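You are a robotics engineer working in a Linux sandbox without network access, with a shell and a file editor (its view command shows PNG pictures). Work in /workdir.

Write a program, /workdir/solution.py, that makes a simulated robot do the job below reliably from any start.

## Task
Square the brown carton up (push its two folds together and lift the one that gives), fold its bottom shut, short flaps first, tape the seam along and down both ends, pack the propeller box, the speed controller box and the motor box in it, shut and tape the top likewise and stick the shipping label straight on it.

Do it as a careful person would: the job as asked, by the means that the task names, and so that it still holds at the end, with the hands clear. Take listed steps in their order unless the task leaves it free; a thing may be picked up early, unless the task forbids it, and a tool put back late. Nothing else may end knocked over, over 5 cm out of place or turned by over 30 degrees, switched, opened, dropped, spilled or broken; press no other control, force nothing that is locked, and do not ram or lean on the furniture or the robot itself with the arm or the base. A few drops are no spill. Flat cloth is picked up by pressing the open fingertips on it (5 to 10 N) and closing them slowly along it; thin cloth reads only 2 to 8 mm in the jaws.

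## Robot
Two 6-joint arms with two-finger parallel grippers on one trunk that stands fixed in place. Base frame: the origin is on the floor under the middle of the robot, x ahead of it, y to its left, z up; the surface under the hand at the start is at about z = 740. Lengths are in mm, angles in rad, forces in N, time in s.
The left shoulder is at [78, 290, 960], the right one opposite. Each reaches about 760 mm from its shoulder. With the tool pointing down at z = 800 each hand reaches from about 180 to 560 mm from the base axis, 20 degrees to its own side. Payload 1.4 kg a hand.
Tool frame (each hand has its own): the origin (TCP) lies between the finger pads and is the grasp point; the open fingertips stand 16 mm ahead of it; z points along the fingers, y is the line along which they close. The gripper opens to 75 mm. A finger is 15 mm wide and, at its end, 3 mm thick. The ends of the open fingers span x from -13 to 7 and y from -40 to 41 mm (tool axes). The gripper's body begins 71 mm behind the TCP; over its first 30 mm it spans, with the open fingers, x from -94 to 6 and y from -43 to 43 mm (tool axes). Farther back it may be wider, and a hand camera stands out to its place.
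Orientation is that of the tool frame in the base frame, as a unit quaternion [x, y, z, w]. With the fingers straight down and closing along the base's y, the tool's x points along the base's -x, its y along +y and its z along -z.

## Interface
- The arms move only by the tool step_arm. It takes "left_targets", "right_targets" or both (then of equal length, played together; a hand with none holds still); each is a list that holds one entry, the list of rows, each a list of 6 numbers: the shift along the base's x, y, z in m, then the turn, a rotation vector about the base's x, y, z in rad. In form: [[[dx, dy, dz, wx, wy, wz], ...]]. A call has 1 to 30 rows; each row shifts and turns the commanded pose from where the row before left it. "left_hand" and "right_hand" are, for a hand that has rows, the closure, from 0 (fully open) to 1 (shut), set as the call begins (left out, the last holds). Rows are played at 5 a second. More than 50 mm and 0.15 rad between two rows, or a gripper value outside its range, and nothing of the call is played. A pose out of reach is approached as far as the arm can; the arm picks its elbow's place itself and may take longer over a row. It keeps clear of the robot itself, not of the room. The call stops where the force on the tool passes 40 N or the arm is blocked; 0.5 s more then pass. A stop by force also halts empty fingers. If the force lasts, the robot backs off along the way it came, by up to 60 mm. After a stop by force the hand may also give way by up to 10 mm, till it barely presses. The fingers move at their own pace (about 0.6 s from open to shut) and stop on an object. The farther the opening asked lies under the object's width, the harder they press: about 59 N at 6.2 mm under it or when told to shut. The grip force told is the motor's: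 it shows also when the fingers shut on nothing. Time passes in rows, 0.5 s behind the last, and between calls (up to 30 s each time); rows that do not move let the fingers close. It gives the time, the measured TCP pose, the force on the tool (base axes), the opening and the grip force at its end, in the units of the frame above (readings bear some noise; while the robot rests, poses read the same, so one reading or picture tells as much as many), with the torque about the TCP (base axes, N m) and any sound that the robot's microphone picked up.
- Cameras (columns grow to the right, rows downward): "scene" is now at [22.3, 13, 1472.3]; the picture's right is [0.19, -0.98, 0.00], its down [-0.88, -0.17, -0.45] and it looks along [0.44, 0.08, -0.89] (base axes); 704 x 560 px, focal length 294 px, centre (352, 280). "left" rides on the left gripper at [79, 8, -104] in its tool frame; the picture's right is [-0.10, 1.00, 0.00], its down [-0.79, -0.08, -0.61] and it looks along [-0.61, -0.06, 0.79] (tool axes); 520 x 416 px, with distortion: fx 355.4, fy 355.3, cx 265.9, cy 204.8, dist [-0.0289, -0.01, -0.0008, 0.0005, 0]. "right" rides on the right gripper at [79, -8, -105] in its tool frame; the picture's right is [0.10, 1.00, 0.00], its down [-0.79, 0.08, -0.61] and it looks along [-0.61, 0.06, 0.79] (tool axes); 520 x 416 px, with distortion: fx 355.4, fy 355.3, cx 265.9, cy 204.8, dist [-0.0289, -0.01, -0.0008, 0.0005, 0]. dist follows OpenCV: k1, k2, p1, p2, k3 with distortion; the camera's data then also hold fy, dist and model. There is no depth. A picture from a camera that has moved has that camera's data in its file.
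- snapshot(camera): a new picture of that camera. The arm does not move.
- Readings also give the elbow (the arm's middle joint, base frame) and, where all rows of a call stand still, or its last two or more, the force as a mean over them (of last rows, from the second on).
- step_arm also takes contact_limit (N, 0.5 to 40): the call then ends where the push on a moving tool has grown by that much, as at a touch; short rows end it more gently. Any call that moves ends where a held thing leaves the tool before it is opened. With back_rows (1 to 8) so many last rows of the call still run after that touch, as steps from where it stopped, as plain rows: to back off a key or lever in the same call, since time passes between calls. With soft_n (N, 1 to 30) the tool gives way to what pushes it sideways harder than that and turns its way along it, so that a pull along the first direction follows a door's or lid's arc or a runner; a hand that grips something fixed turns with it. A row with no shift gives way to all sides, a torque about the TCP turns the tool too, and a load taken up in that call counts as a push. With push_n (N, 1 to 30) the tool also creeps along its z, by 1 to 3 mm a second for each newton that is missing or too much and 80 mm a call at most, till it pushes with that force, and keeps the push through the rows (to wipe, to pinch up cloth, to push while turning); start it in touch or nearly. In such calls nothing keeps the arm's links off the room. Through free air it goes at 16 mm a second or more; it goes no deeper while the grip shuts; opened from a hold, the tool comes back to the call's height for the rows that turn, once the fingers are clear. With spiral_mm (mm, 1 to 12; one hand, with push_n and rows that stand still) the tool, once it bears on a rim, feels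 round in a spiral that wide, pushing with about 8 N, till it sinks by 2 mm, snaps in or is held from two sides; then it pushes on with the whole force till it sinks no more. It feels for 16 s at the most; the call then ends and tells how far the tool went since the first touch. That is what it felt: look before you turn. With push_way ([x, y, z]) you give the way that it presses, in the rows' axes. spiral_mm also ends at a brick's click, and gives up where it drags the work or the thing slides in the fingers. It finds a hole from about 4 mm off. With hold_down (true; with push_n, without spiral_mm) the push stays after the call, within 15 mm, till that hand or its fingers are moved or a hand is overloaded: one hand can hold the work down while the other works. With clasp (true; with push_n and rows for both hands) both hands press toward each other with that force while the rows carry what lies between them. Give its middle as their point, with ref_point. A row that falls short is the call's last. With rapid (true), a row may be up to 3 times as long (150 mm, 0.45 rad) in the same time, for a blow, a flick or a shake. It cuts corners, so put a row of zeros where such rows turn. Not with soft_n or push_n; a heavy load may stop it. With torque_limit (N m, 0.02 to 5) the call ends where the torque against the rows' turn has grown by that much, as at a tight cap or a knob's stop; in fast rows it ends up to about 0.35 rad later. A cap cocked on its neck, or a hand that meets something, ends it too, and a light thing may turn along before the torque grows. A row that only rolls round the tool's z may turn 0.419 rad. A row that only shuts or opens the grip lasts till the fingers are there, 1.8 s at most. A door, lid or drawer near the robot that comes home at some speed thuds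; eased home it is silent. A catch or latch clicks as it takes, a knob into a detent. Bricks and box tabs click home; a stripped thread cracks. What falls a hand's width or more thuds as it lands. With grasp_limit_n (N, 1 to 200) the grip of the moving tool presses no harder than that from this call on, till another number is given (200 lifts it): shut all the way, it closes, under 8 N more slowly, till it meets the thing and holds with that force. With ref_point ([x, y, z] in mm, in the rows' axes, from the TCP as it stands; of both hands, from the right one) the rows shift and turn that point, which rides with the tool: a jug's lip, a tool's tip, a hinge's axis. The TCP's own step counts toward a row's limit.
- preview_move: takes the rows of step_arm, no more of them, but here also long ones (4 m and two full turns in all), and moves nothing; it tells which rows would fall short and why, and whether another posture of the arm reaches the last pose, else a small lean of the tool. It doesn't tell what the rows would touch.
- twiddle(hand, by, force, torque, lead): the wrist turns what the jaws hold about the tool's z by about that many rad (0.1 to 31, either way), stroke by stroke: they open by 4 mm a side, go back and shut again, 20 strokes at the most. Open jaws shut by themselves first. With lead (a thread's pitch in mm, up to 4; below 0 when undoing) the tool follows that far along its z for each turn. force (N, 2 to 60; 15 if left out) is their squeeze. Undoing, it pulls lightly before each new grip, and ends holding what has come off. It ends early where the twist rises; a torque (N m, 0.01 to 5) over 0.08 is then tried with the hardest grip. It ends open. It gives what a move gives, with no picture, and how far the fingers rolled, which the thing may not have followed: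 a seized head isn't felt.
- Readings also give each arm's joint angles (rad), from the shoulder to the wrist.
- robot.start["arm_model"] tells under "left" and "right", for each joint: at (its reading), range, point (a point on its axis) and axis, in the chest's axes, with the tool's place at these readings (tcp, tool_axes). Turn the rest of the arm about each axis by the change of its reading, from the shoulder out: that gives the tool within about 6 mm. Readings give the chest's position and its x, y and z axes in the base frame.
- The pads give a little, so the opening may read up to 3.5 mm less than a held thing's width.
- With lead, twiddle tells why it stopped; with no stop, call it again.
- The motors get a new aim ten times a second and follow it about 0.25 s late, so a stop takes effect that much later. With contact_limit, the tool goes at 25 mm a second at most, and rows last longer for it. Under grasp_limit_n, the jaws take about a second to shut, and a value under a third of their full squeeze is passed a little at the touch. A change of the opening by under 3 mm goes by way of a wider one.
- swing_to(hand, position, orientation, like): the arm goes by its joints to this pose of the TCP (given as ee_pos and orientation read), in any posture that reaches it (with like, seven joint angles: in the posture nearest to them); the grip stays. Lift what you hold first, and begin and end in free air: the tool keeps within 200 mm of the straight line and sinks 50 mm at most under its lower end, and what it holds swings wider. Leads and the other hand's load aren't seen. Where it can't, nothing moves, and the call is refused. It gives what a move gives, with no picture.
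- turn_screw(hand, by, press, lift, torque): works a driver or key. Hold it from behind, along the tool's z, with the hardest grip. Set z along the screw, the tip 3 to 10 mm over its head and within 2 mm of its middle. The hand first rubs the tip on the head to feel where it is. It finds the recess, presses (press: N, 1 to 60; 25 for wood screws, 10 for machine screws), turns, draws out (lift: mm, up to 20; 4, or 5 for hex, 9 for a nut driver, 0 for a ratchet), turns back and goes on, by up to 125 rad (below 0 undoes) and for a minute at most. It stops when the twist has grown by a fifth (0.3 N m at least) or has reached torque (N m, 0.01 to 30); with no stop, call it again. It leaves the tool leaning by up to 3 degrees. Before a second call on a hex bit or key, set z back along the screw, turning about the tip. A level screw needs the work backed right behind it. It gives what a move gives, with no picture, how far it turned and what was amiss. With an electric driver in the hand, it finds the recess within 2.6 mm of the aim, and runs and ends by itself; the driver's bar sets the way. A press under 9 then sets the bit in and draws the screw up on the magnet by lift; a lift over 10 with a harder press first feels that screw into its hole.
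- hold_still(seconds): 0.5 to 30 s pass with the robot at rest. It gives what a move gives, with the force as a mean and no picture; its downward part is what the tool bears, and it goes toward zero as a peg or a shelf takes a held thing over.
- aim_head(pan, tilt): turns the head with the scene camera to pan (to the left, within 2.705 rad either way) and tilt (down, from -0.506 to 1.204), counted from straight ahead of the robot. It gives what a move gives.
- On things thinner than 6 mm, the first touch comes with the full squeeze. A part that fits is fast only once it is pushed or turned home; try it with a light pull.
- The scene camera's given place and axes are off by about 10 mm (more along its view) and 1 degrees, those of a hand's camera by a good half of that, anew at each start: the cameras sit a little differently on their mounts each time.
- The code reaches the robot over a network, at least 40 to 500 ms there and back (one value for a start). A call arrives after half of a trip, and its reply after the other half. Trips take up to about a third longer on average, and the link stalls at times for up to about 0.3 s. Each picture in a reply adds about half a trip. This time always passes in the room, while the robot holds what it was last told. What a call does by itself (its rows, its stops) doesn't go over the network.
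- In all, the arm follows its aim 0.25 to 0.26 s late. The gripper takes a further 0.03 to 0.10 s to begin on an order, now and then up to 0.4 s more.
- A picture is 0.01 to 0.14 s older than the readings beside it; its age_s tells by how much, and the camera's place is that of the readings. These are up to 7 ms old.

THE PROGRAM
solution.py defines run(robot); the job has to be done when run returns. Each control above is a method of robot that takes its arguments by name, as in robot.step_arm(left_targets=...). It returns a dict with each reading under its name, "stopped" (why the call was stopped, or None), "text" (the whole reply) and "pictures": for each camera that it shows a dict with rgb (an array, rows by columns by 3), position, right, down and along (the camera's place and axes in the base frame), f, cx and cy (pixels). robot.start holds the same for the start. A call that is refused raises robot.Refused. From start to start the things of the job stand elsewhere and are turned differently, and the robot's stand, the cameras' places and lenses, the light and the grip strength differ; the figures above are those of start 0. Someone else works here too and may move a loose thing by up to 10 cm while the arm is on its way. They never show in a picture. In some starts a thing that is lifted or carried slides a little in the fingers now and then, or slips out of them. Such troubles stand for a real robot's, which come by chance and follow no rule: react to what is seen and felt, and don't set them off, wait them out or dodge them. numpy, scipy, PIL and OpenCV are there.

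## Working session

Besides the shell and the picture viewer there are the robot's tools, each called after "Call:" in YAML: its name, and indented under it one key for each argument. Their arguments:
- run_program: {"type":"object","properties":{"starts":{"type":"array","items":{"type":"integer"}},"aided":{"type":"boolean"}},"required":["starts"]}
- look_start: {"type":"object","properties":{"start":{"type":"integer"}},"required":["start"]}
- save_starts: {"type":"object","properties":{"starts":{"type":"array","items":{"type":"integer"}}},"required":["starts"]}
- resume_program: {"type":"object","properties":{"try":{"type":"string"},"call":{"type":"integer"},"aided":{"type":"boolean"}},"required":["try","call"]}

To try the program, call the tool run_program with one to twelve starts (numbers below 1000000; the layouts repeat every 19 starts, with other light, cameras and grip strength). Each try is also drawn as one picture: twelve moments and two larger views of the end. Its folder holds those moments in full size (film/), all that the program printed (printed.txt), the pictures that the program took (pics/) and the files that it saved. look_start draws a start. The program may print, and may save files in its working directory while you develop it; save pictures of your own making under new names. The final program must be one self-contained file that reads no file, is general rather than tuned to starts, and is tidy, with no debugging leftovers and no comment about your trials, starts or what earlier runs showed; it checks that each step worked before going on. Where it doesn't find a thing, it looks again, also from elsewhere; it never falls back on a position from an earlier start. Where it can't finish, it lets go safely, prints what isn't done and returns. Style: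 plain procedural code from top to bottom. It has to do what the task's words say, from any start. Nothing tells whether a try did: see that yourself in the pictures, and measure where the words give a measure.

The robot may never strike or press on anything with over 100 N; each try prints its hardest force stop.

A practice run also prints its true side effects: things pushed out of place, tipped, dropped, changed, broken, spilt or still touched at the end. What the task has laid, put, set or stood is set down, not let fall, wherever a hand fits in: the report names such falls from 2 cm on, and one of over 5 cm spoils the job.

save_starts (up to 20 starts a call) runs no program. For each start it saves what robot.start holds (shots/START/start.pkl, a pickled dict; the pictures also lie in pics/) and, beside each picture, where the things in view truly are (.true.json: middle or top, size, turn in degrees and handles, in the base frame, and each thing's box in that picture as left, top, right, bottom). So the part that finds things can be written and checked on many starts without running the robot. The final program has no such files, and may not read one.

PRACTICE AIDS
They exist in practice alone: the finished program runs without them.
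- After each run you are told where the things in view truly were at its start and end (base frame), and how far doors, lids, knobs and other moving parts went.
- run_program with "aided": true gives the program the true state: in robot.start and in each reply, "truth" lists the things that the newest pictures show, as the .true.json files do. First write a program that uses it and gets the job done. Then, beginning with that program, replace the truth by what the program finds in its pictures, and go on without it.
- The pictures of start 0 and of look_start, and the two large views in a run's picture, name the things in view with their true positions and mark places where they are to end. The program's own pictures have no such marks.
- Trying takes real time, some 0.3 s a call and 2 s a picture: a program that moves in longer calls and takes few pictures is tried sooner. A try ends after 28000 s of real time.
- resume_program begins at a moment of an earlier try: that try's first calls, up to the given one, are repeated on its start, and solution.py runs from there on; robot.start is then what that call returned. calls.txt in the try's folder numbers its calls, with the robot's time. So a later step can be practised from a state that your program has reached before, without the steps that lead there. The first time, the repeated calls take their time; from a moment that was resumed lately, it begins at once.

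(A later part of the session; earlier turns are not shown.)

Call:
run_program:
  starts: [45,44,48,54,42,51,47,56]
  aided: true

```text
start 45: the program ran to its end; ended at 1636 s after 663 calls; force stops 0; side effects: none; picture: runs/053_start45/film.png
truly, at the start (base frame, mm): brown carton middle [365.0, -230.0, 742.0], turned -90.0 degrees; propeller box middle [365.0, 5.0, 754.0], turned -93.0 degrees; brown carton inside top [323.0, -230.0, 813.0], turned -90.0 degrees; speed controller box middle [335.0, 151.0, 753.0], turned 175.0 degrees; motor box middle [234.0, -67.0, 761.0], turned 27.0 degrees; shipping label middle [468.0, 0.0, 815.0], turned -90.0 degrees; brown carton back wall middle [365.0, -370.0, 751.0], turned to 178.0 degrees (shut 90.0, open 0.0); brown carton back bottom flap middle [281.0, -370.0, 751.0], turned to 0.0 degrees (shut 90.0, open 0.0); brown carton back top flap middle [449.0, -370.0, 751.0], turned to 0.0 degrees (shut 90.0, open 0.0); brown carton front bottom flap middle [281.0, -230.0, 742.0], turned to 0.0 degrees (shut 90.0, open 0.0); brown carton left wall middle [365.0, -195.0, 748.0], turned to 2.0 degrees (shut 90.0, open 0.0); brown carton left bottom flap middle [285.0, -195.0, 748.0], turned to 0.0 degrees (shut 90.0, open 0.0); label feeder middle [501.0, 0.0, 777.0], turned -90.0 degrees; brown carton front top flap middle [449.0, -230.0, 742.0], turned to 0.0 degrees (shut 90.0, open 0.0); brown carton left top flap middle [445.0, -195.0, 748.0], turned to 0.0 degrees (shut 90.0, open 0.0); red tape gun middle [389.0, -591.0, 769.0], turned 10.0 degrees
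truly, at the end (base frame, mm): brown carton middle [484.0, -179.0, 790.0], turned -61.0 degrees; motor box middle [412.0, -238.0, 767.0], turned -150.0 degrees; shipping label middle [451.0, -200.0, 840.0], turned -151.0 degrees; brown carton back top flap middle [390.0, -233.0, 838.0], turned to 89.9 degrees (shut 90.0, open 0.0); brown carton right top flap middle [456.0, -277.0, 834.0], turned to 90.0 degrees (shut 90.0, open 0.0); brown carton back wall middle [359.0, -250.0, 790.0], turned to 90.4 degrees (shut 90.0, open 0.0); red tape gun middle [391.0, -589.0, 769.0], turned 11.0 degrees; brown carton right wall middle [474.0, -308.0, 790.0], turned to 89.6 degrees (shut 90.0, open 0.0); brown carton front top flap middle [453.0, -197.0, 838.0], turned to 90.3 degrees (shut 90.0, open 0.0); brown carton left top flap middle [387.0, -153.0, 834.0], turned to 90.0 degrees (shut 90.0, open 0.0); brown carton left wall middle [369.0, -122.0, 790.0], turned to 89.6 degrees (shut 90.0, open 0.0); label feeder middle [501.0, 0.0, 777.0], turned -90.0 degrees; carton leaflet middle [699.0, -300.0, 873.0], turned -90.0 degrees
truly, parts that move: brown carton back wall turns from 90 (shut) to 0 (open) degrees: 178 at the start, 45 to 178 on the way, 90.4 at the end; brown carton back bottom flap turns from 90 (shut) to 0 (open) degrees: 0 at the start, 0 to 90.3 on the way, 89.9 at the end; brown carton back top flap turns from 90 (shut) to 0 (open) degrees: 0 at the start, -1.2 to 90.3 on the way, 89.9 at the end; brown carton front bottom flap turns from 90 (shut) to 0 (open) degrees: 0 at the start, -0.2 to 90.3 on the way, 89.9 at the end; brown carton left wall turns from 90 (shut) to 0 (open) degrees: 2 at the start, 2 to 135 on the way, 89.6 at the end; brown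 carton left bottom flap turns from 90 (shut) to 0 (open) degrees: 0 at the start, 0 to 141.2 on the way, 89.7 at the end; brown carton front top flap turns from 90 (shut) to 0 (open) degrees: 0 at the start, 0 to 90.3 on the way, 90.3 at the end; brown carton left top flap turns from 90 (shut) to 0 (open) degrees: 0 at the start, -0.6 to 140.8 on the way, 90 at the end

start 44: the program ran to its end; ended at 1765 s after 650 calls; force stops 0; side effects: spares carton front top is still touched; picture: runs/053_start44/film.png
truly, at the start (base frame, mm): propeller box middle [245.0, 144.0, 754.0], turned -178.0 degrees; brown carton inside top [290.0, -153.0, 813.0], turned -50.0 degrees; speed controller box middle [413.0, 236.0, 753.0], turned -4.0 degrees; motor box middle [306.0, 309.0, 761.0], turned -148.0 degrees; shipping label middle [383.0, 74.0, 815.0], turned -68.0 degrees; brown carton left wall middle [300.0, -99.0, 748.0], turned to 2.0 degrees (shut 90.0, open 0.0); brown carton left bottom flap middle [238.0, -150.0, 748.0], turned to 0.0 degrees (shut 90.0, open 0.0); brown carton front bottom flap middle [258.0, -180.0, 742.0], turned to 0.0 degrees (shut 90.0, open 0.0); brown carton left top flap middle [361.0, -48.0, 748.0], turned to 0.0 degrees (shut 90.0, open 0.0); brown carton front top flap middle [386.0, -72.0, 742.0], turned to 0.0 degrees (shut 90.0, open 0.0); brown carton back wall middle [412.0, -233.0, 751.0], turned to 178.0 degrees (shut 90.0, open 0.0); brown carton back bottom flap middle [348.0, -287.0, 751.0], turned to 0.0 degrees (shut 90.0, open 0.0); brown carton back top flap middle [476.0, -179.0, 751.0], turned to 0.0 degrees (shut 90.0, open 0.0); label feeder middle [413.0, 86.0, 777.0], turned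 -68.0 degrees; carton leaflet middle [673.0, -95.0, 873.0], turned -94.0 degrees; red tape gun middle [340.0, -524.0, 769.0], turned 15.0 degrees
truly, at the end (base frame, mm): brown carton middle [450.0, -216.0, 790.0], turned -87.0 degrees; propeller box middle [422.0, -210.0, 761.0], turned 91.0 degrees; motor box middle [362.0, -236.0, 767.0], turned -176.0 degrees; brown carton left top flap middle [374.0, -149.0, 836.0], turned to 87.6 degrees (shut 90.0, open 0.0); brown carton front top flap middle [428.0, -217.0, 866.0], turned to 37.5 degrees (shut 90.0, open 0.0); brown carton left wall middle [372.0, -114.0, 790.0], turned to 89.6 degrees (shut 90.0, open 0.0); brown carton back top flap middle [330.0, -223.0, 865.0], turned to 40.6 degrees (shut 90.0, open 0.0); brown carton back wall middle [306.0, -225.0, 790.0], turned to 90.4 degrees (shut 90.0, open 0.0); brown carton right top flap middle [382.0, -291.0, 836.0], turned to 87.6 degrees (shut 90.0, open 0.0); brown carton right wall middle [384.0, -327.0, 790.0], turned to 89.6 degrees (shut 90.0, open 0.0); label feeder middle [413.0, 86.0, 777.0], turned -68.0 degrees; carton leaflet middle [673.0, -95.0, 873.0], turned -94.0 degrees; red tape gun middle [578.0, -481.0, 769.0], turned 41.0 degrees
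truly, parts that move: brown carton left wall turns from 90 (shut) to 0 (open) degrees: 2 at the start, 2 to 135 on the way, 89.6 at the end; brown carton left bottom flap turns from 90 (shut) to 0 (open) degrees: 0 at the start, 0 to 146.1 on the way, 89.7 at the end; brown carton front bottom flap turns from 90 (shut) to 0 (open) degrees: 0 at the start, -1.4 to 90.4 on the way, 89.9 at the end; brown carton left top flap turns from 90 (shut) to 0 (open) degrees: 0 at the start, -1.3 to 144.9 on the way, 87.6 at the end; brown carton front top flap turns from 90 (shut) to 0 (open) degrees: 0 at the start, -0.2 to 56.3 on the way, 37.5 at the end; brown carton back wall turns from 90 (shut) to 0 (open) degrees: 178 at the start, 45 to 178 on the way, 90.4 at the end; brown carton back bottom flap turns from 90 (shut) to 0 (open) degrees: 0 at the start, -1.4 to 90.3 on the way, 89.9 at the end; brown carton back top flap turns from 90 (shut) to 0 (open) degrees: 0 at the start, -0.8 to 72.7 on the way, 40.6 at the end

start 48: the program ran to its end; ended at 803 s after 310 calls; force stops 0; side effects: none; picture: runs/053_start48/film.png
truly, at the start (base frame, mm): brown carton middle [347.0, -216.0, 742.0], turned -97.0 degrees; propeller box middle [369.0, 12.0, 754.0], turned -87.0 degrees; brown carton inside top [305.0, -210.0, 813.0], turned -97.0 degrees; speed controller box middle [240.0, 165.0, 753.0], turned 73.0 degrees; motor box middle [291.0, 59.0, 761.0], turned 96.0 degrees; shipping label middle [466.0, 9.0, 815.0], turned -77.0 degrees; brown carton left wall middle [351.0, -181.0, 748.0], turned to 2.0 degrees (shut 90.0, open 0.0); brown carton left bottom flap middle [272.0, -171.0, 748.0], turned to 0.0 degrees (shut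 90.0, open 0.0); brown carton front bottom flap middle [263.0, -205.0, 742.0], turned to 0.0 degrees (shut 90.0, open 0.0); brown carton back wall middle [329.0, -355.0, 751.0], turned to 178.0 degrees (shut 90.0, open 0.0); brown carton back bottom flap middle [245.0, -344.0, 751.0], turned to 0.0 degrees (shut 90.0, open 0.0); brown carton left top flap middle [430.0, -191.0, 748.0], turned to 0.0 degrees (shut 90.0, open 0.0); brown carton front top flap middle [430.0, -227.0, 742.0], turned to 0.0 degrees (shut 90.0, open 0.0); brown carton back top flap middle [412.0, -365.0, 751.0], turned to 0.0 degrees (shut 90.0, open 0.0); label feeder middle [498.0, 16.0, 777.0], turned -77.0 degrees; red tape gun middle [450.0, -567.0, 769.0], turned 3.0 degrees
truly, at the end (base frame, mm): brown carton middle [343.0, -213.0, 859.0], turned -54.0 degrees; propeller box middle [305.0, 232.0, 754.0], turned -58.0 degrees; brown carton inside top [401.0, -171.0, 901.0], turned -54.0 degrees; speed controller box middle [240.0, 165.0, 753.0], turned 73.0 degrees; motor box middle [291.0, 59.0, 761.0], turned 96.0 degrees; shipping label middle [466.0, 9.0, 815.0], turned -77.0 degrees; brown carton front bottom flap middle [361.0, -200.0, 934.0], turned to 40.2 degrees (shut 90.0, open 0.0); brown carton right bottom flap middle [443.0, -229.0, 906.0], turned to 86.2 degrees (shut 90.0, open 0.0); brown carton right wall middle [464.0, -258.0, 859.0], turned to 89.5 degrees (shut 90.0, open 0.0); brown carton front top flap middle [343.0, -213.0, 775.0], turned to 0.3 degrees (shut 90.0, open 0.0); brown carton right top flap middle [464.0, -258.0, 779.0], turned to -0.0 degrees (shut 90.0, open 0.0); brown carton back bottom flap middle [441.0, -143.0, 934.0], turned to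 40.0 degrees (shut 90.0, open 0.0); brown carton left bottom flap middle [359.0, -114.0, 906.0], turned to 86.2 degrees (shut 90.0, open 0.0); brown carton back wall middle [459.0, -129.0, 859.0], turned to 90.5 degrees (shut 90.0, open 0.0); brown carton left wall middle [338.0, -85.0, 859.0], turned to 89.5 degrees (shut 90.0, open 0.0); brown carton left top flap middle [338.0, -85.0, 779.0], turned to 0.0 degrees (shut 90.0, open 0.0)
truly, parts that move: brown carton left wall turns from 90 (shut) to 0 (open) degrees: 2 at the start, 2 to 135 on the way, 89.5 at the end; brown carton left bottom flap turns from 90 (shut) to 0 (open) degrees: 0 at the start, 0 to 140.2 on the way, 86.2 at the end; brown carton front bottom flap turns from 90 (shut) to 0 (open) degrees: 0 at the start, 0 to 72.7 on the way, 40.2 at the end; brown carton back wall turns from 90 (shut) to 0 (open) degrees: 178 at the start, 45 to 178 on the way, 90.5 at the end; brown carton back bottom flap turns from 90 (shut) to 0 (open) degrees: 0 at the start, 0 to 72 on the way, 40 at the end; brown carton left top flap turns from 90 (shut) to 0 (open) degrees: 0 at the start, 0 to 0 on the way, 0 at the end; brown carton front top flap turns from 90 (shut) to 0 (open) degrees: 0 at the start, -0.4 to 1.5 on the way, 0.3 at the end; brown carton back top flap turns from 90 (shut) to 0 (open) degrees: 0 at the start, 0 to 2.7 on the way, 1.5 at the end

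start 54: the program ran to its end; ended at 1951 s after 765 calls; force stops 0; side effects: none; picture: runs/053_start54/film.png
truly, at the start (base frame, mm): propeller box middle [390.0, 176.0, 754.0], turned -154.0 degrees; brown carton inside top [445.0, -202.0, 813.0], turned -109.0 degrees; speed controller box middle [346.0, -17.0, 753.0], turned 61.0 degrees; motor box middle [568.0, 182.0, 761.0], turned -75.0 degrees; shipping label middle [471.0, 33.0, 815.0], turned -92.0 degrees; brown carton back bottom flap middle [361.0, -320.0, 751.0], turned to 0.0 degrees (shut 90.0, open 0.0); brown carton front bottom flap middle [406.0, -188.0, 742.0], turned to 0.0 degrees (shut 90.0, open 0.0); brown carton left bottom flap middle [421.0, -156.0, 748.0], turned to 0.0 degrees (shut 90.0, open 0.0); brown carton back wall middle [440.0, -348.0, 751.0], turned to 178.0 degrees (shut 90.0, open 0.0); brown carton left wall middle [497.0, -182.0, 748.0], turned to 2.0 degrees (shut 90.0, open 0.0); brown carton back top flap middle [519.0, -375.0, 751.0], turned to 0.0 degrees (shut 90.0, open 0.0); brown carton front top flap middle [565.0, -242.0, 742.0], turned to 0.0 degrees (shut 90.0, open 0.0); brown carton left top flap middle [572.0, -208.0, 748.0], turned to 0.0 degrees (shut 90.0, open 0.0); label feeder middle [504.0, 32.0, 777.0], turned -92.0 degrees
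truly, at the end (base frame, mm): motor box middle [442.0, -218.0, 767.0], turned -55.0 degrees; shipping label middle [476.0, -173.0, 840.0], turned -144.0 degrees; brown carton back top flap middle [418.0, -213.0, 838.0], turned to 89.9 degrees (shut 90.0, open 0.0); brown carton back wall middle [390.0, -234.0, 790.0], turned to 88.1 degrees (shut 90.0, open 0.0); brown carton right top flap middle [492.0, -249.0, 834.0], turned to 89.9 degrees (shut 90.0, open 0.0); brown carton right wall middle [513.0, -278.0, 790.0], turned to 91.9 degrees (shut 90.0, open 0.0); brown carton front top flap middle [478.0, -173.0, 838.0], turned to 90.3 degrees (shut 90.0, open 0.0); brown carton left top flap middle [404.0, -137.0, 834.0], turned to 89.9 degrees (shut 90.0, open 0.0); brown carton back bottom flap middle [418.0, -213.0, 742.0], turned to 90.0 degrees (shut 90.0, open 0.0); red tape gun middle [525.0, -584.0, 769.0], turned 19.0 degrees; brown carton left wall middle [384.0, -108.0, 790.0], turned to 91.9 degrees (shut 90.0, open 0.0); label feeder middle [504.0, 32.0, 777.0], turned -92.0 degrees
truly, parts that move: brown carton back bottom flap turns from 90 (shut) to 0 (open) degrees: 0 at the start, -1.5 to 90.3 on the way, 90 at the end; brown carton front bottom flap turns from 90 (shut) to 0 (open) degrees: 0 at the start, -1.5 to 90.3 on the way, 90 at the end; brown carton left bottom flap turns from 90 (shut) to 0 (open) degrees: 0 at the start, 0 to 142.4 on the way, 89.7 at the end; brown carton back wall turns from 90 (shut) to 0 (open) degrees: 178 at the start, 45 to 178 on the way, 88.1 at the end; brown carton left wall turns from 90 (shut) to 0 (open) degrees: 2 at the start, 2 to 135 on the way, 91.9 at the end; brown carton back top flap turns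 from 90 (shut) to 0 (open) degrees: 0 at the start, -0.1 to 90.3 on the way, 89.9 at the end; brown carton front top flap turns from 90 (shut) to 0 (open) degrees: 0 at the start, -3.5 to 90.4 on the way, 90.3 at the end; brown carton left top flap turns from 90 (shut) to 0 (open) degrees: 0 at the start, -2.3 to 145 on the way, 89.9 at the end

start 42: the program ran to its end; ended at 1881 s after 687 calls; force stops 0; side effects: none; picture: runs/053_start42/film.png
truly, at the start (base frame, mm): propeller box middle [349.0, 124.0, 754.0], turned 92.0 degrees; brown carton inside top [278.0, -226.0, 813.0], turned -64.0 degrees; speed controller box middle [263.0, 57.0, 753.0], turned 8.0 degrees; motor box middle [263.0, -31.0, 761.0], turned -71.0 degrees; shipping label middle [477.0, 39.0, 815.0], turned -74.0 degrees; brown carton left wall middle [300.0, -177.0, 748.0], turned to 2.0 degrees (shut 90.0, open 0.0); brown carton left bottom flap middle [228.0, -211.0, 748.0], turned to 0.0 degrees (shut 90.0, open 0.0); brown carton front bottom flap middle [240.0, -244.0, 742.0], turned to 0.0 degrees (shut 90.0, open 0.0); brown carton left top flap middle [372.0, -142.0, 748.0], turned to 0.0 degrees (shut 90.0, open 0.0); brown carton front top flap middle [391.0, -172.0, 742.0], turned to 0.0 degrees (shut 90.0, open 0.0); brown carton back wall middle [376.0, -334.0, 751.0], turned to 178.0 degrees (shut 90.0, open 0.0); brown carton back bottom flap middle [301.0, -371.0, 751.0], turned to 0.0 degrees (shut 90.0, open 0.0); brown carton back top flap middle [452.0, -298.0, 751.0], turned to 0.0 degrees (shut 90.0, open 0.0); red tape gun middle [401.0, -543.0, 769.0], turned 11.0 degrees; label feeder middle [509.0, 48.0, 777.0], turned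 -74.0 degrees; carton leaflet middle [719.0, -277.0, 873.0], turned -87.0 degrees
truly, at the end (base frame, mm): brown carton middle [494.0, -222.0, 790.0], turned -71.0 degrees; motor box middle [412.0, -265.0, 766.0], turned -160.0 degrees; shipping label middle [461.0, -232.0, 840.0], turned -160.0 degrees; brown carton back top flap middle [393.0, -259.0, 838.0], turned to 89.8 degrees (shut 90.0, open 0.0); brown carton right top flap middle [450.0, -314.0, 834.0], turned to 89.9 degrees (shut 90.0, open 0.0); brown carton back wall middle [359.0, -270.0, 790.0], turned to 90.7 degrees (shut 90.0, open 0.0); red tape gun middle [403.0, -539.0, 769.0], turned 10.0 degrees; brown carton right wall middle [461.0, -347.0, 790.0], turned to 89.3 degrees (shut 90.0, open 0.0); brown carton front top flap middle [461.0, -234.0, 838.0], turned to 90.2 degrees (shut 90.0, open 0.0); brown carton left top flap middle [404.0, -179.0, 834.0], turned to 89.9 degrees (shut 90.0, open 0.0); brown carton left wall middle [392.0, -145.0, 790.0], turned to 89.3 degrees (shut 90.0, open 0.0); label feeder middle [508.0, 48.0, 777.0], turned -74.0 degrees
truly, parts that move: brown carton left wall turns from 90 (shut) to 0 (open) degrees: 2 at the start, 2 to 135 on the way, 89.3 at the end; brown carton left bottom flap turns from 90 (shut) to 0 (open) degrees: 0 at the start, 0 to 145.1 on the way, 89.7 at the end; brown carton front bottom flap turns from 90 (shut) to 0 (open) degrees: 0 at the start, -1.5 to 90.4 on the way, 89.9 at the end; brown carton left top flap turns from 90 (shut) to 0 (open) degrees: 0 at the start, -1.1 to 145 on the way, 89.9 at the end; brown carton front top flap turns from 90 (shut) to 0 (open) degrees: 0 at the start, -0.3 to 90.3 on the way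, 90.2 at the end; brown carton back wall turns from 90 (shut) to 0 (open) degrees: 178 at the start, 45 to 178 on the way, 90.7 at the end; brown carton back bottom flap turns from 90 (shut) to 0 (open) degrees: 0 at the start, -1.5 to 90.3 on the way, 89.9 at the end; brown carton back top flap turns from 90 (shut) to 0 (open) degrees: 0 at the start, 0 to 90.4 on the way, 89.8 at the end

start 51: the program ran to its end; ended at 550 s after 244 calls; force stops 0; side effects: none; picture: runs/053_start51/film.png
truly, at the start (base frame, mm): brown carton middle [365.0, -180.0, 742.0], turned -90.0 degrees; propeller box middle [278.0, 204.0, 754.0], turned -5.0 degrees; brown carton inside top [323.0, -180.0, 813.0], turned -90.0 degrees; speed controller box middle [349.0, 105.0, 753.0], turned 49.0 degrees; motor box middle [240.0, -21.0, 761.0], turned 166.0 degrees; shipping label middle [468.0, 50.0, 815.0], turned -90.0 degrees; brown carton left wall middle [365.0, -145.0, 748.0], turned to 2.0 degrees (shut 90.0, open 0.0); brown carton left top flap middle [445.0, -145.0, 748.0], turned to 0.0 degrees (shut 90.0, open 0.0); brown carton front top flap middle [449.0, -180.0, 742.0], turned to 0.0 degrees (shut 90.0, open 0.0); brown carton left bottom flap middle [285.0, -145.0, 748.0], turned to 0.0 degrees (shut 90.0, open 0.0); brown carton back wall middle [365.0, -320.0, 751.0], turned to 178.0 degrees (shut 90.0, open 0.0); brown carton front bottom flap middle [281.0, -180.0, 742.0], turned to 0.0 degrees (shut 90.0, open 0.0); brown carton back top flap middle [449.0, -320.0, 751.0], turned to 0.0 degrees (shut 90.0, open 0.0); brown carton back bottom flap middle [281.0, -320.0, 751.0], turned to 0.0 degrees (shut 90.0, open 0.0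); label feeder middle [501.0, 50.0, 777.0], turned -90.0 degrees; carton leaflet middle [699.0, -250.0, 873.0], turned -90.0 degrees
truly, at the end (base frame, mm): brown carton middle [351.0, -221.0, 742.0], turned -92.0 degrees; propeller box middle [278.0, 204.0, 754.0], turned -5.0 degrees; brown carton inside top [309.0, -219.0, 813.0], turned -92.0 degrees; speed controller box middle [349.0, 105.0, 753.0], turned 49.0 degrees; motor box middle [237.0, 106.0, 761.0], turned 101.0 degrees; shipping label middle [468.0, 50.0, 815.0], turned -90.0 degrees; brown carton back bottom flap middle [262.0, -357.0, 760.0], turned to 0.1 degrees (shut 90.0, open 0.0); brown carton back wall middle [346.0, -360.0, 760.0], turned to 173.9 degrees (shut 90.0, open 0.0); brown carton back top flap middle [430.0, -363.0, 760.0], turned to 0.1 degrees (shut 90.0, open 0.0); brown carton front bottom flap middle [267.0, -218.0, 742.0], turned to 0.4 degrees (shut 90.0, open 0.0); brown carton left bottom flap middle [272.0, -182.0, 753.0], turned to -0.1 degrees (shut 90.0, open 0.0); brown carton left wall middle [352.0, -185.0, 753.0], turned to 6.1 degrees (shut 90.0, open 0.0); red tape gun middle [522.0, -561.0, 769.0], turned 31.0 degrees; brown carton front top flap middle [435.0, -223.0, 742.0], turned to 0.3 degrees (shut 90.0, open 0.0); brown carton left top flap middle [432.0, -188.0, 753.0], turned to 0.0 degrees (shut 90.0, open 0.0); label feeder middle [501.0, 50.0, 777.0], turned -90.0 degrees
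truly, parts that move: brown carton left wall turns from 90 (shut) to 0 (open) degrees: 2 at the start, 2 to 34.2 on the way, 6.1 at the end; brown carton left top flap turns from 90 (shut) to 0 (open) degrees: 0 at the start, 0 to 0.1 on the way, 0 at the end; brown carton front top flap turns from 90 (shut) to 0 (open) degrees: 0 at the start, 0 to 0.5 on the way, 0.3 at the end; brown carton left bottom flap turns from 90 (shut) to 0 (open) degrees: 0 at the start, -0.1 to 0.1 on the way, -0.1 at the end; brown carton back wall turns from 90 (shut) to 0 (open) degrees: 178 at the start, 145.8 to 178 on the way, 173.9 at the end; brown carton front bottom flap turns from 90 (shut) to 0 (open) degrees: 0 at the start, 0 to 0.6 on the way, 0.4 at the end; brown carton back top flap turns from 90 (shut) to 0 (open) degrees: 0 at the start, 0 to 0.1 on the way, 0.1 at the end; brown carton back bottom flap turns from 90 (shut) to 0 (open) degrees: 0 at the start, 0 to 0.1 on the way, 0.1 at the end

start 47: the program ran to its end; ended at 544 s after 236 calls; force stops 0; side effects: none; picture: runs/053_start47/film.png
truly, at the start (base frame, mm): brown carton middle [361.0, -205.0, 742.0], turned -115.0 degrees; propeller box middle [362.0, 176.0, 754.0], turned -31.0 degrees; brown carton inside top [323.0, -187.0, 813.0], turned -115.0 degrees; speed controller box middle [236.0, 198.0, 753.0], turned 112.0 degrees; motor box middle [272.0, 28.0, 761.0], turned 32.0 degrees; shipping label middle [498.0, 42.0, 815.0], turned -65.0 degrees; brown carton left wall middle [376.0, -173.0, 748.0], turned to 2.0 degrees (shut 90.0, open 0.0); brown carton left bottom flap middle [304.0, -139.0, 748.0], turned to 0.0 degrees (shut 90.0, open 0.0); brown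 carton front bottom flap middle [285.0, -169.0, 742.0], turned to 0.0 degrees (shut 90.0, open 0.0); brown carton left top flap middle [449.0, -207.0, 748.0], turned to 0.0 degrees (shut 90.0, open 0.0); brown carton front top flap middle [437.0, -240.0, 742.0], turned to 0.0 degrees (shut 90.0, open 0.0); brown carton back wall middle [302.0, -331.0, 751.0], turned to 178.0 degrees (shut 90.0, open 0.0); brown carton back bottom flap middle [226.0, -296.0, 751.0], turned to 0.0 degrees (shut 90.0, open 0.0); brown carton back top flap middle [378.0, -367.0, 751.0], turned to 0.0 degrees (shut 90.0, open 0.0); label feeder middle [528.0, 56.0, 777.0], turned -65.0 degrees; carton leaflet middle [679.0, -333.0, 873.0], turned -92.0 degrees
truly, at the end (base frame, mm): brown carton middle [402.0, -138.0, 742.0], turned -105.0 degrees; brown carton inside top [361.0, -127.0, 813.0], turned -105.0 degrees; speed controller box middle [236.0, 198.0, 753.0], turned 112.0 degrees; motor box middle [272.0, 28.0, 761.0], turned 32.0 degrees; shipping label middle [498.0, 42.0, 815.0], turned -65.0 degrees; brown carton left bottom flap middle [353.0, -12.0, 814.0], turned to 0.1 degrees (shut 90.0, open 0.0); brown carton back bottom flap middle [322.0, -113.0, 885.0], turned to 0.4 degrees (shut 90.0, open 0.0); brown carton left wall middle [430.0, -33.0, 814.0], turned to 91.4 degrees (shut 90.0, open 0.0); brown carton front bottom flap middle [321.0, -116.0, 742.0], turned to 0.1 degrees (shut 90.0, open 0.0); brown carton back wall middle [403.0, -134.0, 885.0], turned to 88.6 degrees (shut 90.0, open 0.0); brown carton right wall middle [375.0, -239.0, 814.0], turned to 91.4 degrees (shut 90.0, open 0.0); brown carton left top flap middle [507.0, -53.0, 814.0], turned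 to 0.1 degrees (shut 90.0, open 0.0); brown carton right bottom flap middle [298.0, -219.0, 814.0], turned to 0.1 degrees (shut 90.0, open 0.0); label feeder middle [528.0, 56.0, 777.0], turned -65.0 degrees; brown carton right top flap middle [452.0, -260.0, 814.0], turned to -0.1 degrees (shut 90.0, open 0.0); brown carton back top flap middle [484.0, -156.0, 885.0], turned to 0.5 degrees (shut 90.0, open 0.0)
truly, parts that move: brown carton left wall turns from 90 (shut) to 0 (open) degrees: 2 at the start, 2 to 135 on the way, 91.4 at the end; brown carton left bottom flap turns from 90 (shut) to 0 (open) degrees: 0 at the start, 0 to 0.1 on the way, 0.1 at the end; brown carton front bottom flap turns from 90 (shut) to 0 (open) degrees: 0 at the start, 0 to 0.1 on the way, 0.1 at the end; brown carton left top flap turns from 90 (shut) to 0 (open) degrees: 0 at the start, 0 to 0.1 on the way, 0.1 at the end; brown carton front top flap turns from 90 (shut) to 0 (open) degrees: 0 at the start, 0 to 0 on the way, 0 at the end; brown carton back wall turns from 90 (shut) to 0 (open) degrees: 178 at the start, 45 to 178 on the way, 88.6 at the end; brown carton back bottom flap turns from 90 (shut) to 0 (open) degrees: 0 at the start, 0 to 0.4 on the way, 0.4 at the end; brown carton back top flap turns from 90 (shut) to 0 (open) degrees: 0 at the start, 0 to 0.5 on the way, 0.5 at the end

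start 56: the program ran to its end; ended at 524 s after 237 calls; force stops 1, the hardest at 40 N; side effects: none; picture: runs/053_start56/film.png
truly, at the start (base frame, mm): propeller box middle [397.0, 234.0, 754.0], turned 100.0 degrees; brown carton inside top [420.0, -195.0, 813.0], turned -99.0 degrees; speed controller box middle [304.0, 22.0, 753.0], turned 97.0 degrees; motor box middle [273.0, -154.0, 761.0], turned 173.0 degrees; shipping label middle [480.0, 58.0, 815.0], turned -74.0 degrees; brown carton back bottom flap middle [356.0, -326.0, 751.0], turned to 0.0 degrees (shut 90.0, open 0.0); brown carton front bottom flap middle [378.0, -188.0, 742.0], turned to 0.0 degrees (shut 90.0, open 0.0); brown carton back wall middle [439.0, -339.0, 751.0], turned to 178.0 degrees (shut 90.0, open 0.0); brown carton left bottom flap middle [388.0, -154.0, 748.0], turned to 0.0 degrees (shut 90.0, open 0.0); brown carton left wall middle [467.0, -166.0, 748.0], turned to 2.0 degrees (shut 90.0, open 0.0); brown carton back top flap middle [522.0, -353.0, 751.0], turned to 0.0 degrees (shut 90.0, open 0.0); brown carton front top flap middle [544.0, -214.0, 742.0], turned to 0.0 degrees (shut 90.0, open 0.0); brown carton left top flap middle [546.0, -179.0, 748.0], turned to 0.0 degrees (shut 90.0, open 0.0); label feeder middle [511.0, 68.0, 777.0], turned -74.0 degrees; red tape gun middle [399.0, -568.0, 769.0], turned 16.0 degrees; carton leaflet middle [757.0, -227.0, 873.0], turned -88.0 degrees
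truly, at the end (base frame, mm): brown carton middle [335.0, -281.0, 742.0], turned -94.0 degrees; propeller box middle [397.0, 234.0, 754.0], turned 100.0 degrees; brown carton inside top [293.0, -278.0, 813.0], turned -94.0 degrees; speed controller box middle [293.0, 122.0, 753.0], turned 100.0 degrees; motor box middle [295.0, 247.0, 761.0], turned 159.0 degrees; shipping label middle [480.0, 58.0, 815.0], turned -74.0 degrees; brown carton back wall middle [326.0, -419.0, 768.0], turned to 170.7 degrees (shut 90.0, open 0.0); brown carton back bottom flap middle [242.0, -413.0, 768.0], turned to 0.1 degrees (shut 90.0, open 0.0); brown carton back top flap middle [410.0, -425.0, 768.0], turned to 0.1 degrees (shut 90.0, open 0.0); brown carton front bottom flap middle [252.0, -276.0, 742.0], turned to 0.1 degrees (shut 90.0, open 0.0); brown carton left wall middle [338.0, -245.0, 757.0], turned to 9.3 degrees (shut 90.0, open 0.0); brown carton left bottom flap middle [258.0, -240.0, 757.0], turned to 0.1 degrees (shut 90.0, open 0.0); brown carton front top flap middle [419.0, -287.0, 742.0], turned to 0.3 degrees (shut 90.0, open 0.0); brown carton left top flap middle [418.0, -251.0, 757.0], turned to 0.0 degrees (shut 90.0, open 0.0); red tape gun middle [493.0, -597.0, 769.0], turned 29.0 degrees; label feeder middle [511.0, 68.0, 777.0], turned -74.0 degrees
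truly, parts that move: brown carton back bottom flap turns from 90 (shut) to 0 (open) degrees: 0 at the start, 0 to 0.1 on the way, 0.1 at the end; brown carton front bottom flap turns from 90 (shut) to 0 (open) degrees: 0 at the start, 0 to 0.1 on the way, 0.1 at the end; brown carton back wall turns from 90 (shut) to 0 (open) degrees: 178 at the start, 142.2 to 178 on the way, 170.7 at the end; brown carton left bottom flap turns from 90 (shut) to 0 (open) degrees: 0 at the start, 0 to 0.1 on the way, 0.1 at the end; brown carton left wall turns from 90 (shut) to 0 (open) degrees: 2 at the start, 2 to 37.9 on the way, 9.3 at the end; brown carton back top flap turns from 90 (shut) to 0 (open) degrees: 0 at the start, 0 to 0.1 on the way, 0.1 at the end; brown carton front top flap turns from 90 (shut) to 0 (open) degrees: 0 at the start, 0 to 0.6 on the way, 0.3 at the end; brown carton left top flap turns from 90 (shut) to 0 (open) degrees: 0 at the start, 0 to 0 on the way, 0 at the end
```

```bash
cd /workdir; cat /tmp/dall.txt | cut -c1-170; for s in 45 54 42 44 48 51 47 56; do echo "== $s"; grep "PRINT\|GAVE\|ABORT\|leant\|CHECK \|ALL DONE\|Error\|END" runs/053_start$s/out.txt | cut -c1-170; done
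```

```text
1 OK cpu 147 sim 1195 calls 395 views 63 carries 7 picks 13 ['arms 4', 'arms 6', 'arms 7', 'arms 9', 'l-label feeder -2', 'l-label feeder -8']
6 OK cpu 337 sim 1210 calls 397 views 60 carries 11 picks 10 ['arms 4', 'arms 5', 'arms 9', 'l-fix -0', 'l-fix 1', 'l-fix 2']
2 OK cpu 522 sim 1174 calls 386 views 58 carries 10 picks 10 ['arms 10', 'arms 4', 'arms 6', 'arms 7', 'l-label feeder -4', 'l-label feeder -9']
3 OK cpu 376 sim 1191 calls 389 views 60 carries 9 picks 11 ['arms 10', 'arms 4', 'arms 6', 'arms 7', 'l-label feeder -5', 'l-label feeder 0']
5 OK cpu 260 sim 1167 calls 385 views 58 carries 10 picks 10 ['arms 10', 'arms 4', 'arms 6', 'arms 7', 'l-label feeder -2', 'l-label feeder -7']
8 OK cpu 222 sim 1159 calls 383 views 60 carries 8 picks 11 ['arms 4', 'arms 6', 'arms 7', 'arms 9', 'l-label feeder -3', 'l-label feeder -8']
11 OK cpu 201 sim 1221 calls 398 views 63 carries 10 picks 11 ['arms 10', 'arms 4', 'arms 6', 'arms 7', 'l-label feeder -10', 'l-label feeder -5']
12 OK cpu 212 sim 1185 calls 390 views 60 carries 9 picks 11 ['arms 10', 'arms 4', 'arms 6', 'arms 7', 'l-label feeder -13', 'l-label feeder -7']
14 FAIL pack the boxes: Trouble('the propeller box is out of reach') cpu 140 sim 620 calls 208 views 27 carries 8 picks 4 ['arms 4', 'arms 7']
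15 OK cpu 173 sim 1163 calls 379 views 57 carries 9 picks 10 ['arms 10', 'arms 4', 'arms 6', 'arms 7', 'l-label feeder -1', 'l-label feeder -6']
17 OK cpu 201 sim 1247 calls 411 views 65 carries 10 picks 12 ['arms 3', 'arms 6', 'arms 7', 'arms 9', 'l-label feeder -1', 'l-label feeder -7']
18 OK cpu 174 sim 1215 calls 397 views 60 carries 10 picks 11 ['arms 4', 'arms 6', 'arms 8', 'arms 9', 'l-label feeder -10', 'l-label feeder -4']
== 45
      CHECK in carton propeller box True 0.0842
      CHECK in carton speed controller box True 0.0138
      CHECK in carton motor box True 0.0574
      CHECK white 0.09
      CHECK white 0.92
      CHECK label [ 33.5  49.  -90.8] [('shipping label', [451.0, -200.0, 840.0], -151.0)] [ 414.2 -216.7   29.6]
ALL DONE
END time 1636 calls 663 cpu 174
== 54
PRINT tape the bottom: there is no place for the carton
      CHECK in carton propeller box True 0.0882
      CHECK in carton speed controller box True 0.0127
      CHECK in carton motor box True 0.0575
PRINT fold the long top flaps: a long flap does not give way
      CHECK white 0.06
      CHECK white 0.95
      CHECK label [ 41.   50.  -94.5] [('shipping label', [476.0, -173.0, 840.0], -144.0)] [ 435.8 -193.3   37.2]
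ALL DONE
END time 1951 calls 765 cpu 238
== 42
      CHECK in carton propeller box True 0.0863
      CHECK in carton speed controller box True 0.0259
PRINT pack the boxes: the fingers have missed the motor box
      CHECK in carton motor box True 0.0556
      CHECK white 0.01
      CHECK white 0.95
      CHECK label [ 42.   52.  -91.1] [('shipping label', [461.0, -232.0, 840.0], -160.0)] [ 433.1 -239.1   19.8]
ALL DONE
END time 1880 calls 687 cpu 203
== 44
PRINT tape the bottom: a finger has missed its flap
      CHECK in carton propeller box True 0.0784
      CHECK in carton speed controller box True 0.0227
      CHECK in carton motor box True 0.0611
PRINT fold the long top flaps: stopped in row 7 (left hand): the arm was blocked; the commanded pose is now the measured one
PRINT fold the long top flaps: stopped in row 5 (left hand): the arm was blocked; the commanded pose is now the measured one
PRINT fold the long top flaps: stopped in row 5 (left hand): the arm was blocked; the commanded pose is now the measured one
PRINT fold the long top flaps: stopped in row 5 (left hand): the arm was blocked; the commanded pose is now the measured one
PRINT fold the long top flaps: stopped in row 5 (left hand): the arm was blocked; the commanded pose is now the measured one
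ABORTED
END time 1764 calls 650 cpu 216
== 48
PRINT make room: the propeller box is not where it was seen
PRINT tape the bottom: stopped in row 19 (right hand): the held thing left the tool; the commanded pose is now the measured one
PRINT tape the bottom: the tape gun cannot be taken up
PRINT tape the bottom: the tape gun cannot be taken up
PRINT tape the bottom: the tape gun cannot be taken up
PRINT tape the bottom: the tape gun cannot be taken up
ABORTED
END time 797 calls 310 cpu 168
== 51
PRINT square the carton up: a hand has slipped off its fold
PRINT square the carton up: a hand has slipped off its fold
PRINT square the carton up: a hand has slipped off its fold
PRINT square the carton up: a hand has slipped off its fold
PRINT square the carton up: a hand has slipped off its fold
GAVE UP square the carton up
END time 550 calls 244 cpu 123
== 47
PRINT square the carton up: a hand has slipped off its fold
PRINT square the carton up: a hand has slipped off its fold
PRINT stand it on its head: the motor box is not where it was seen
PRINT stand it on its head: the motor box is not where it was seen
PRINT stand it on its head: the motor box is not where it was seen
PRINT stand it on its head: the motor box is not where it was seen
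ABORTED
END time 544 calls 236 cpu 154
== 56
PRINT square the carton up: stopped in row 4 (right hand): the force on the tool passed its limit at 40 N (the readings are from after the stop); the commanded pose is no
PRINT square the carton up: a hand has slipped off its fold
PRINT square the carton up: the carton has sprung back
PRINT square the carton up: the hands do not hold the carton
PRINT square the carton up: the hands do not hold the carton
GAVE UP square the carton up
END time 524 calls 237 cpu 115
```

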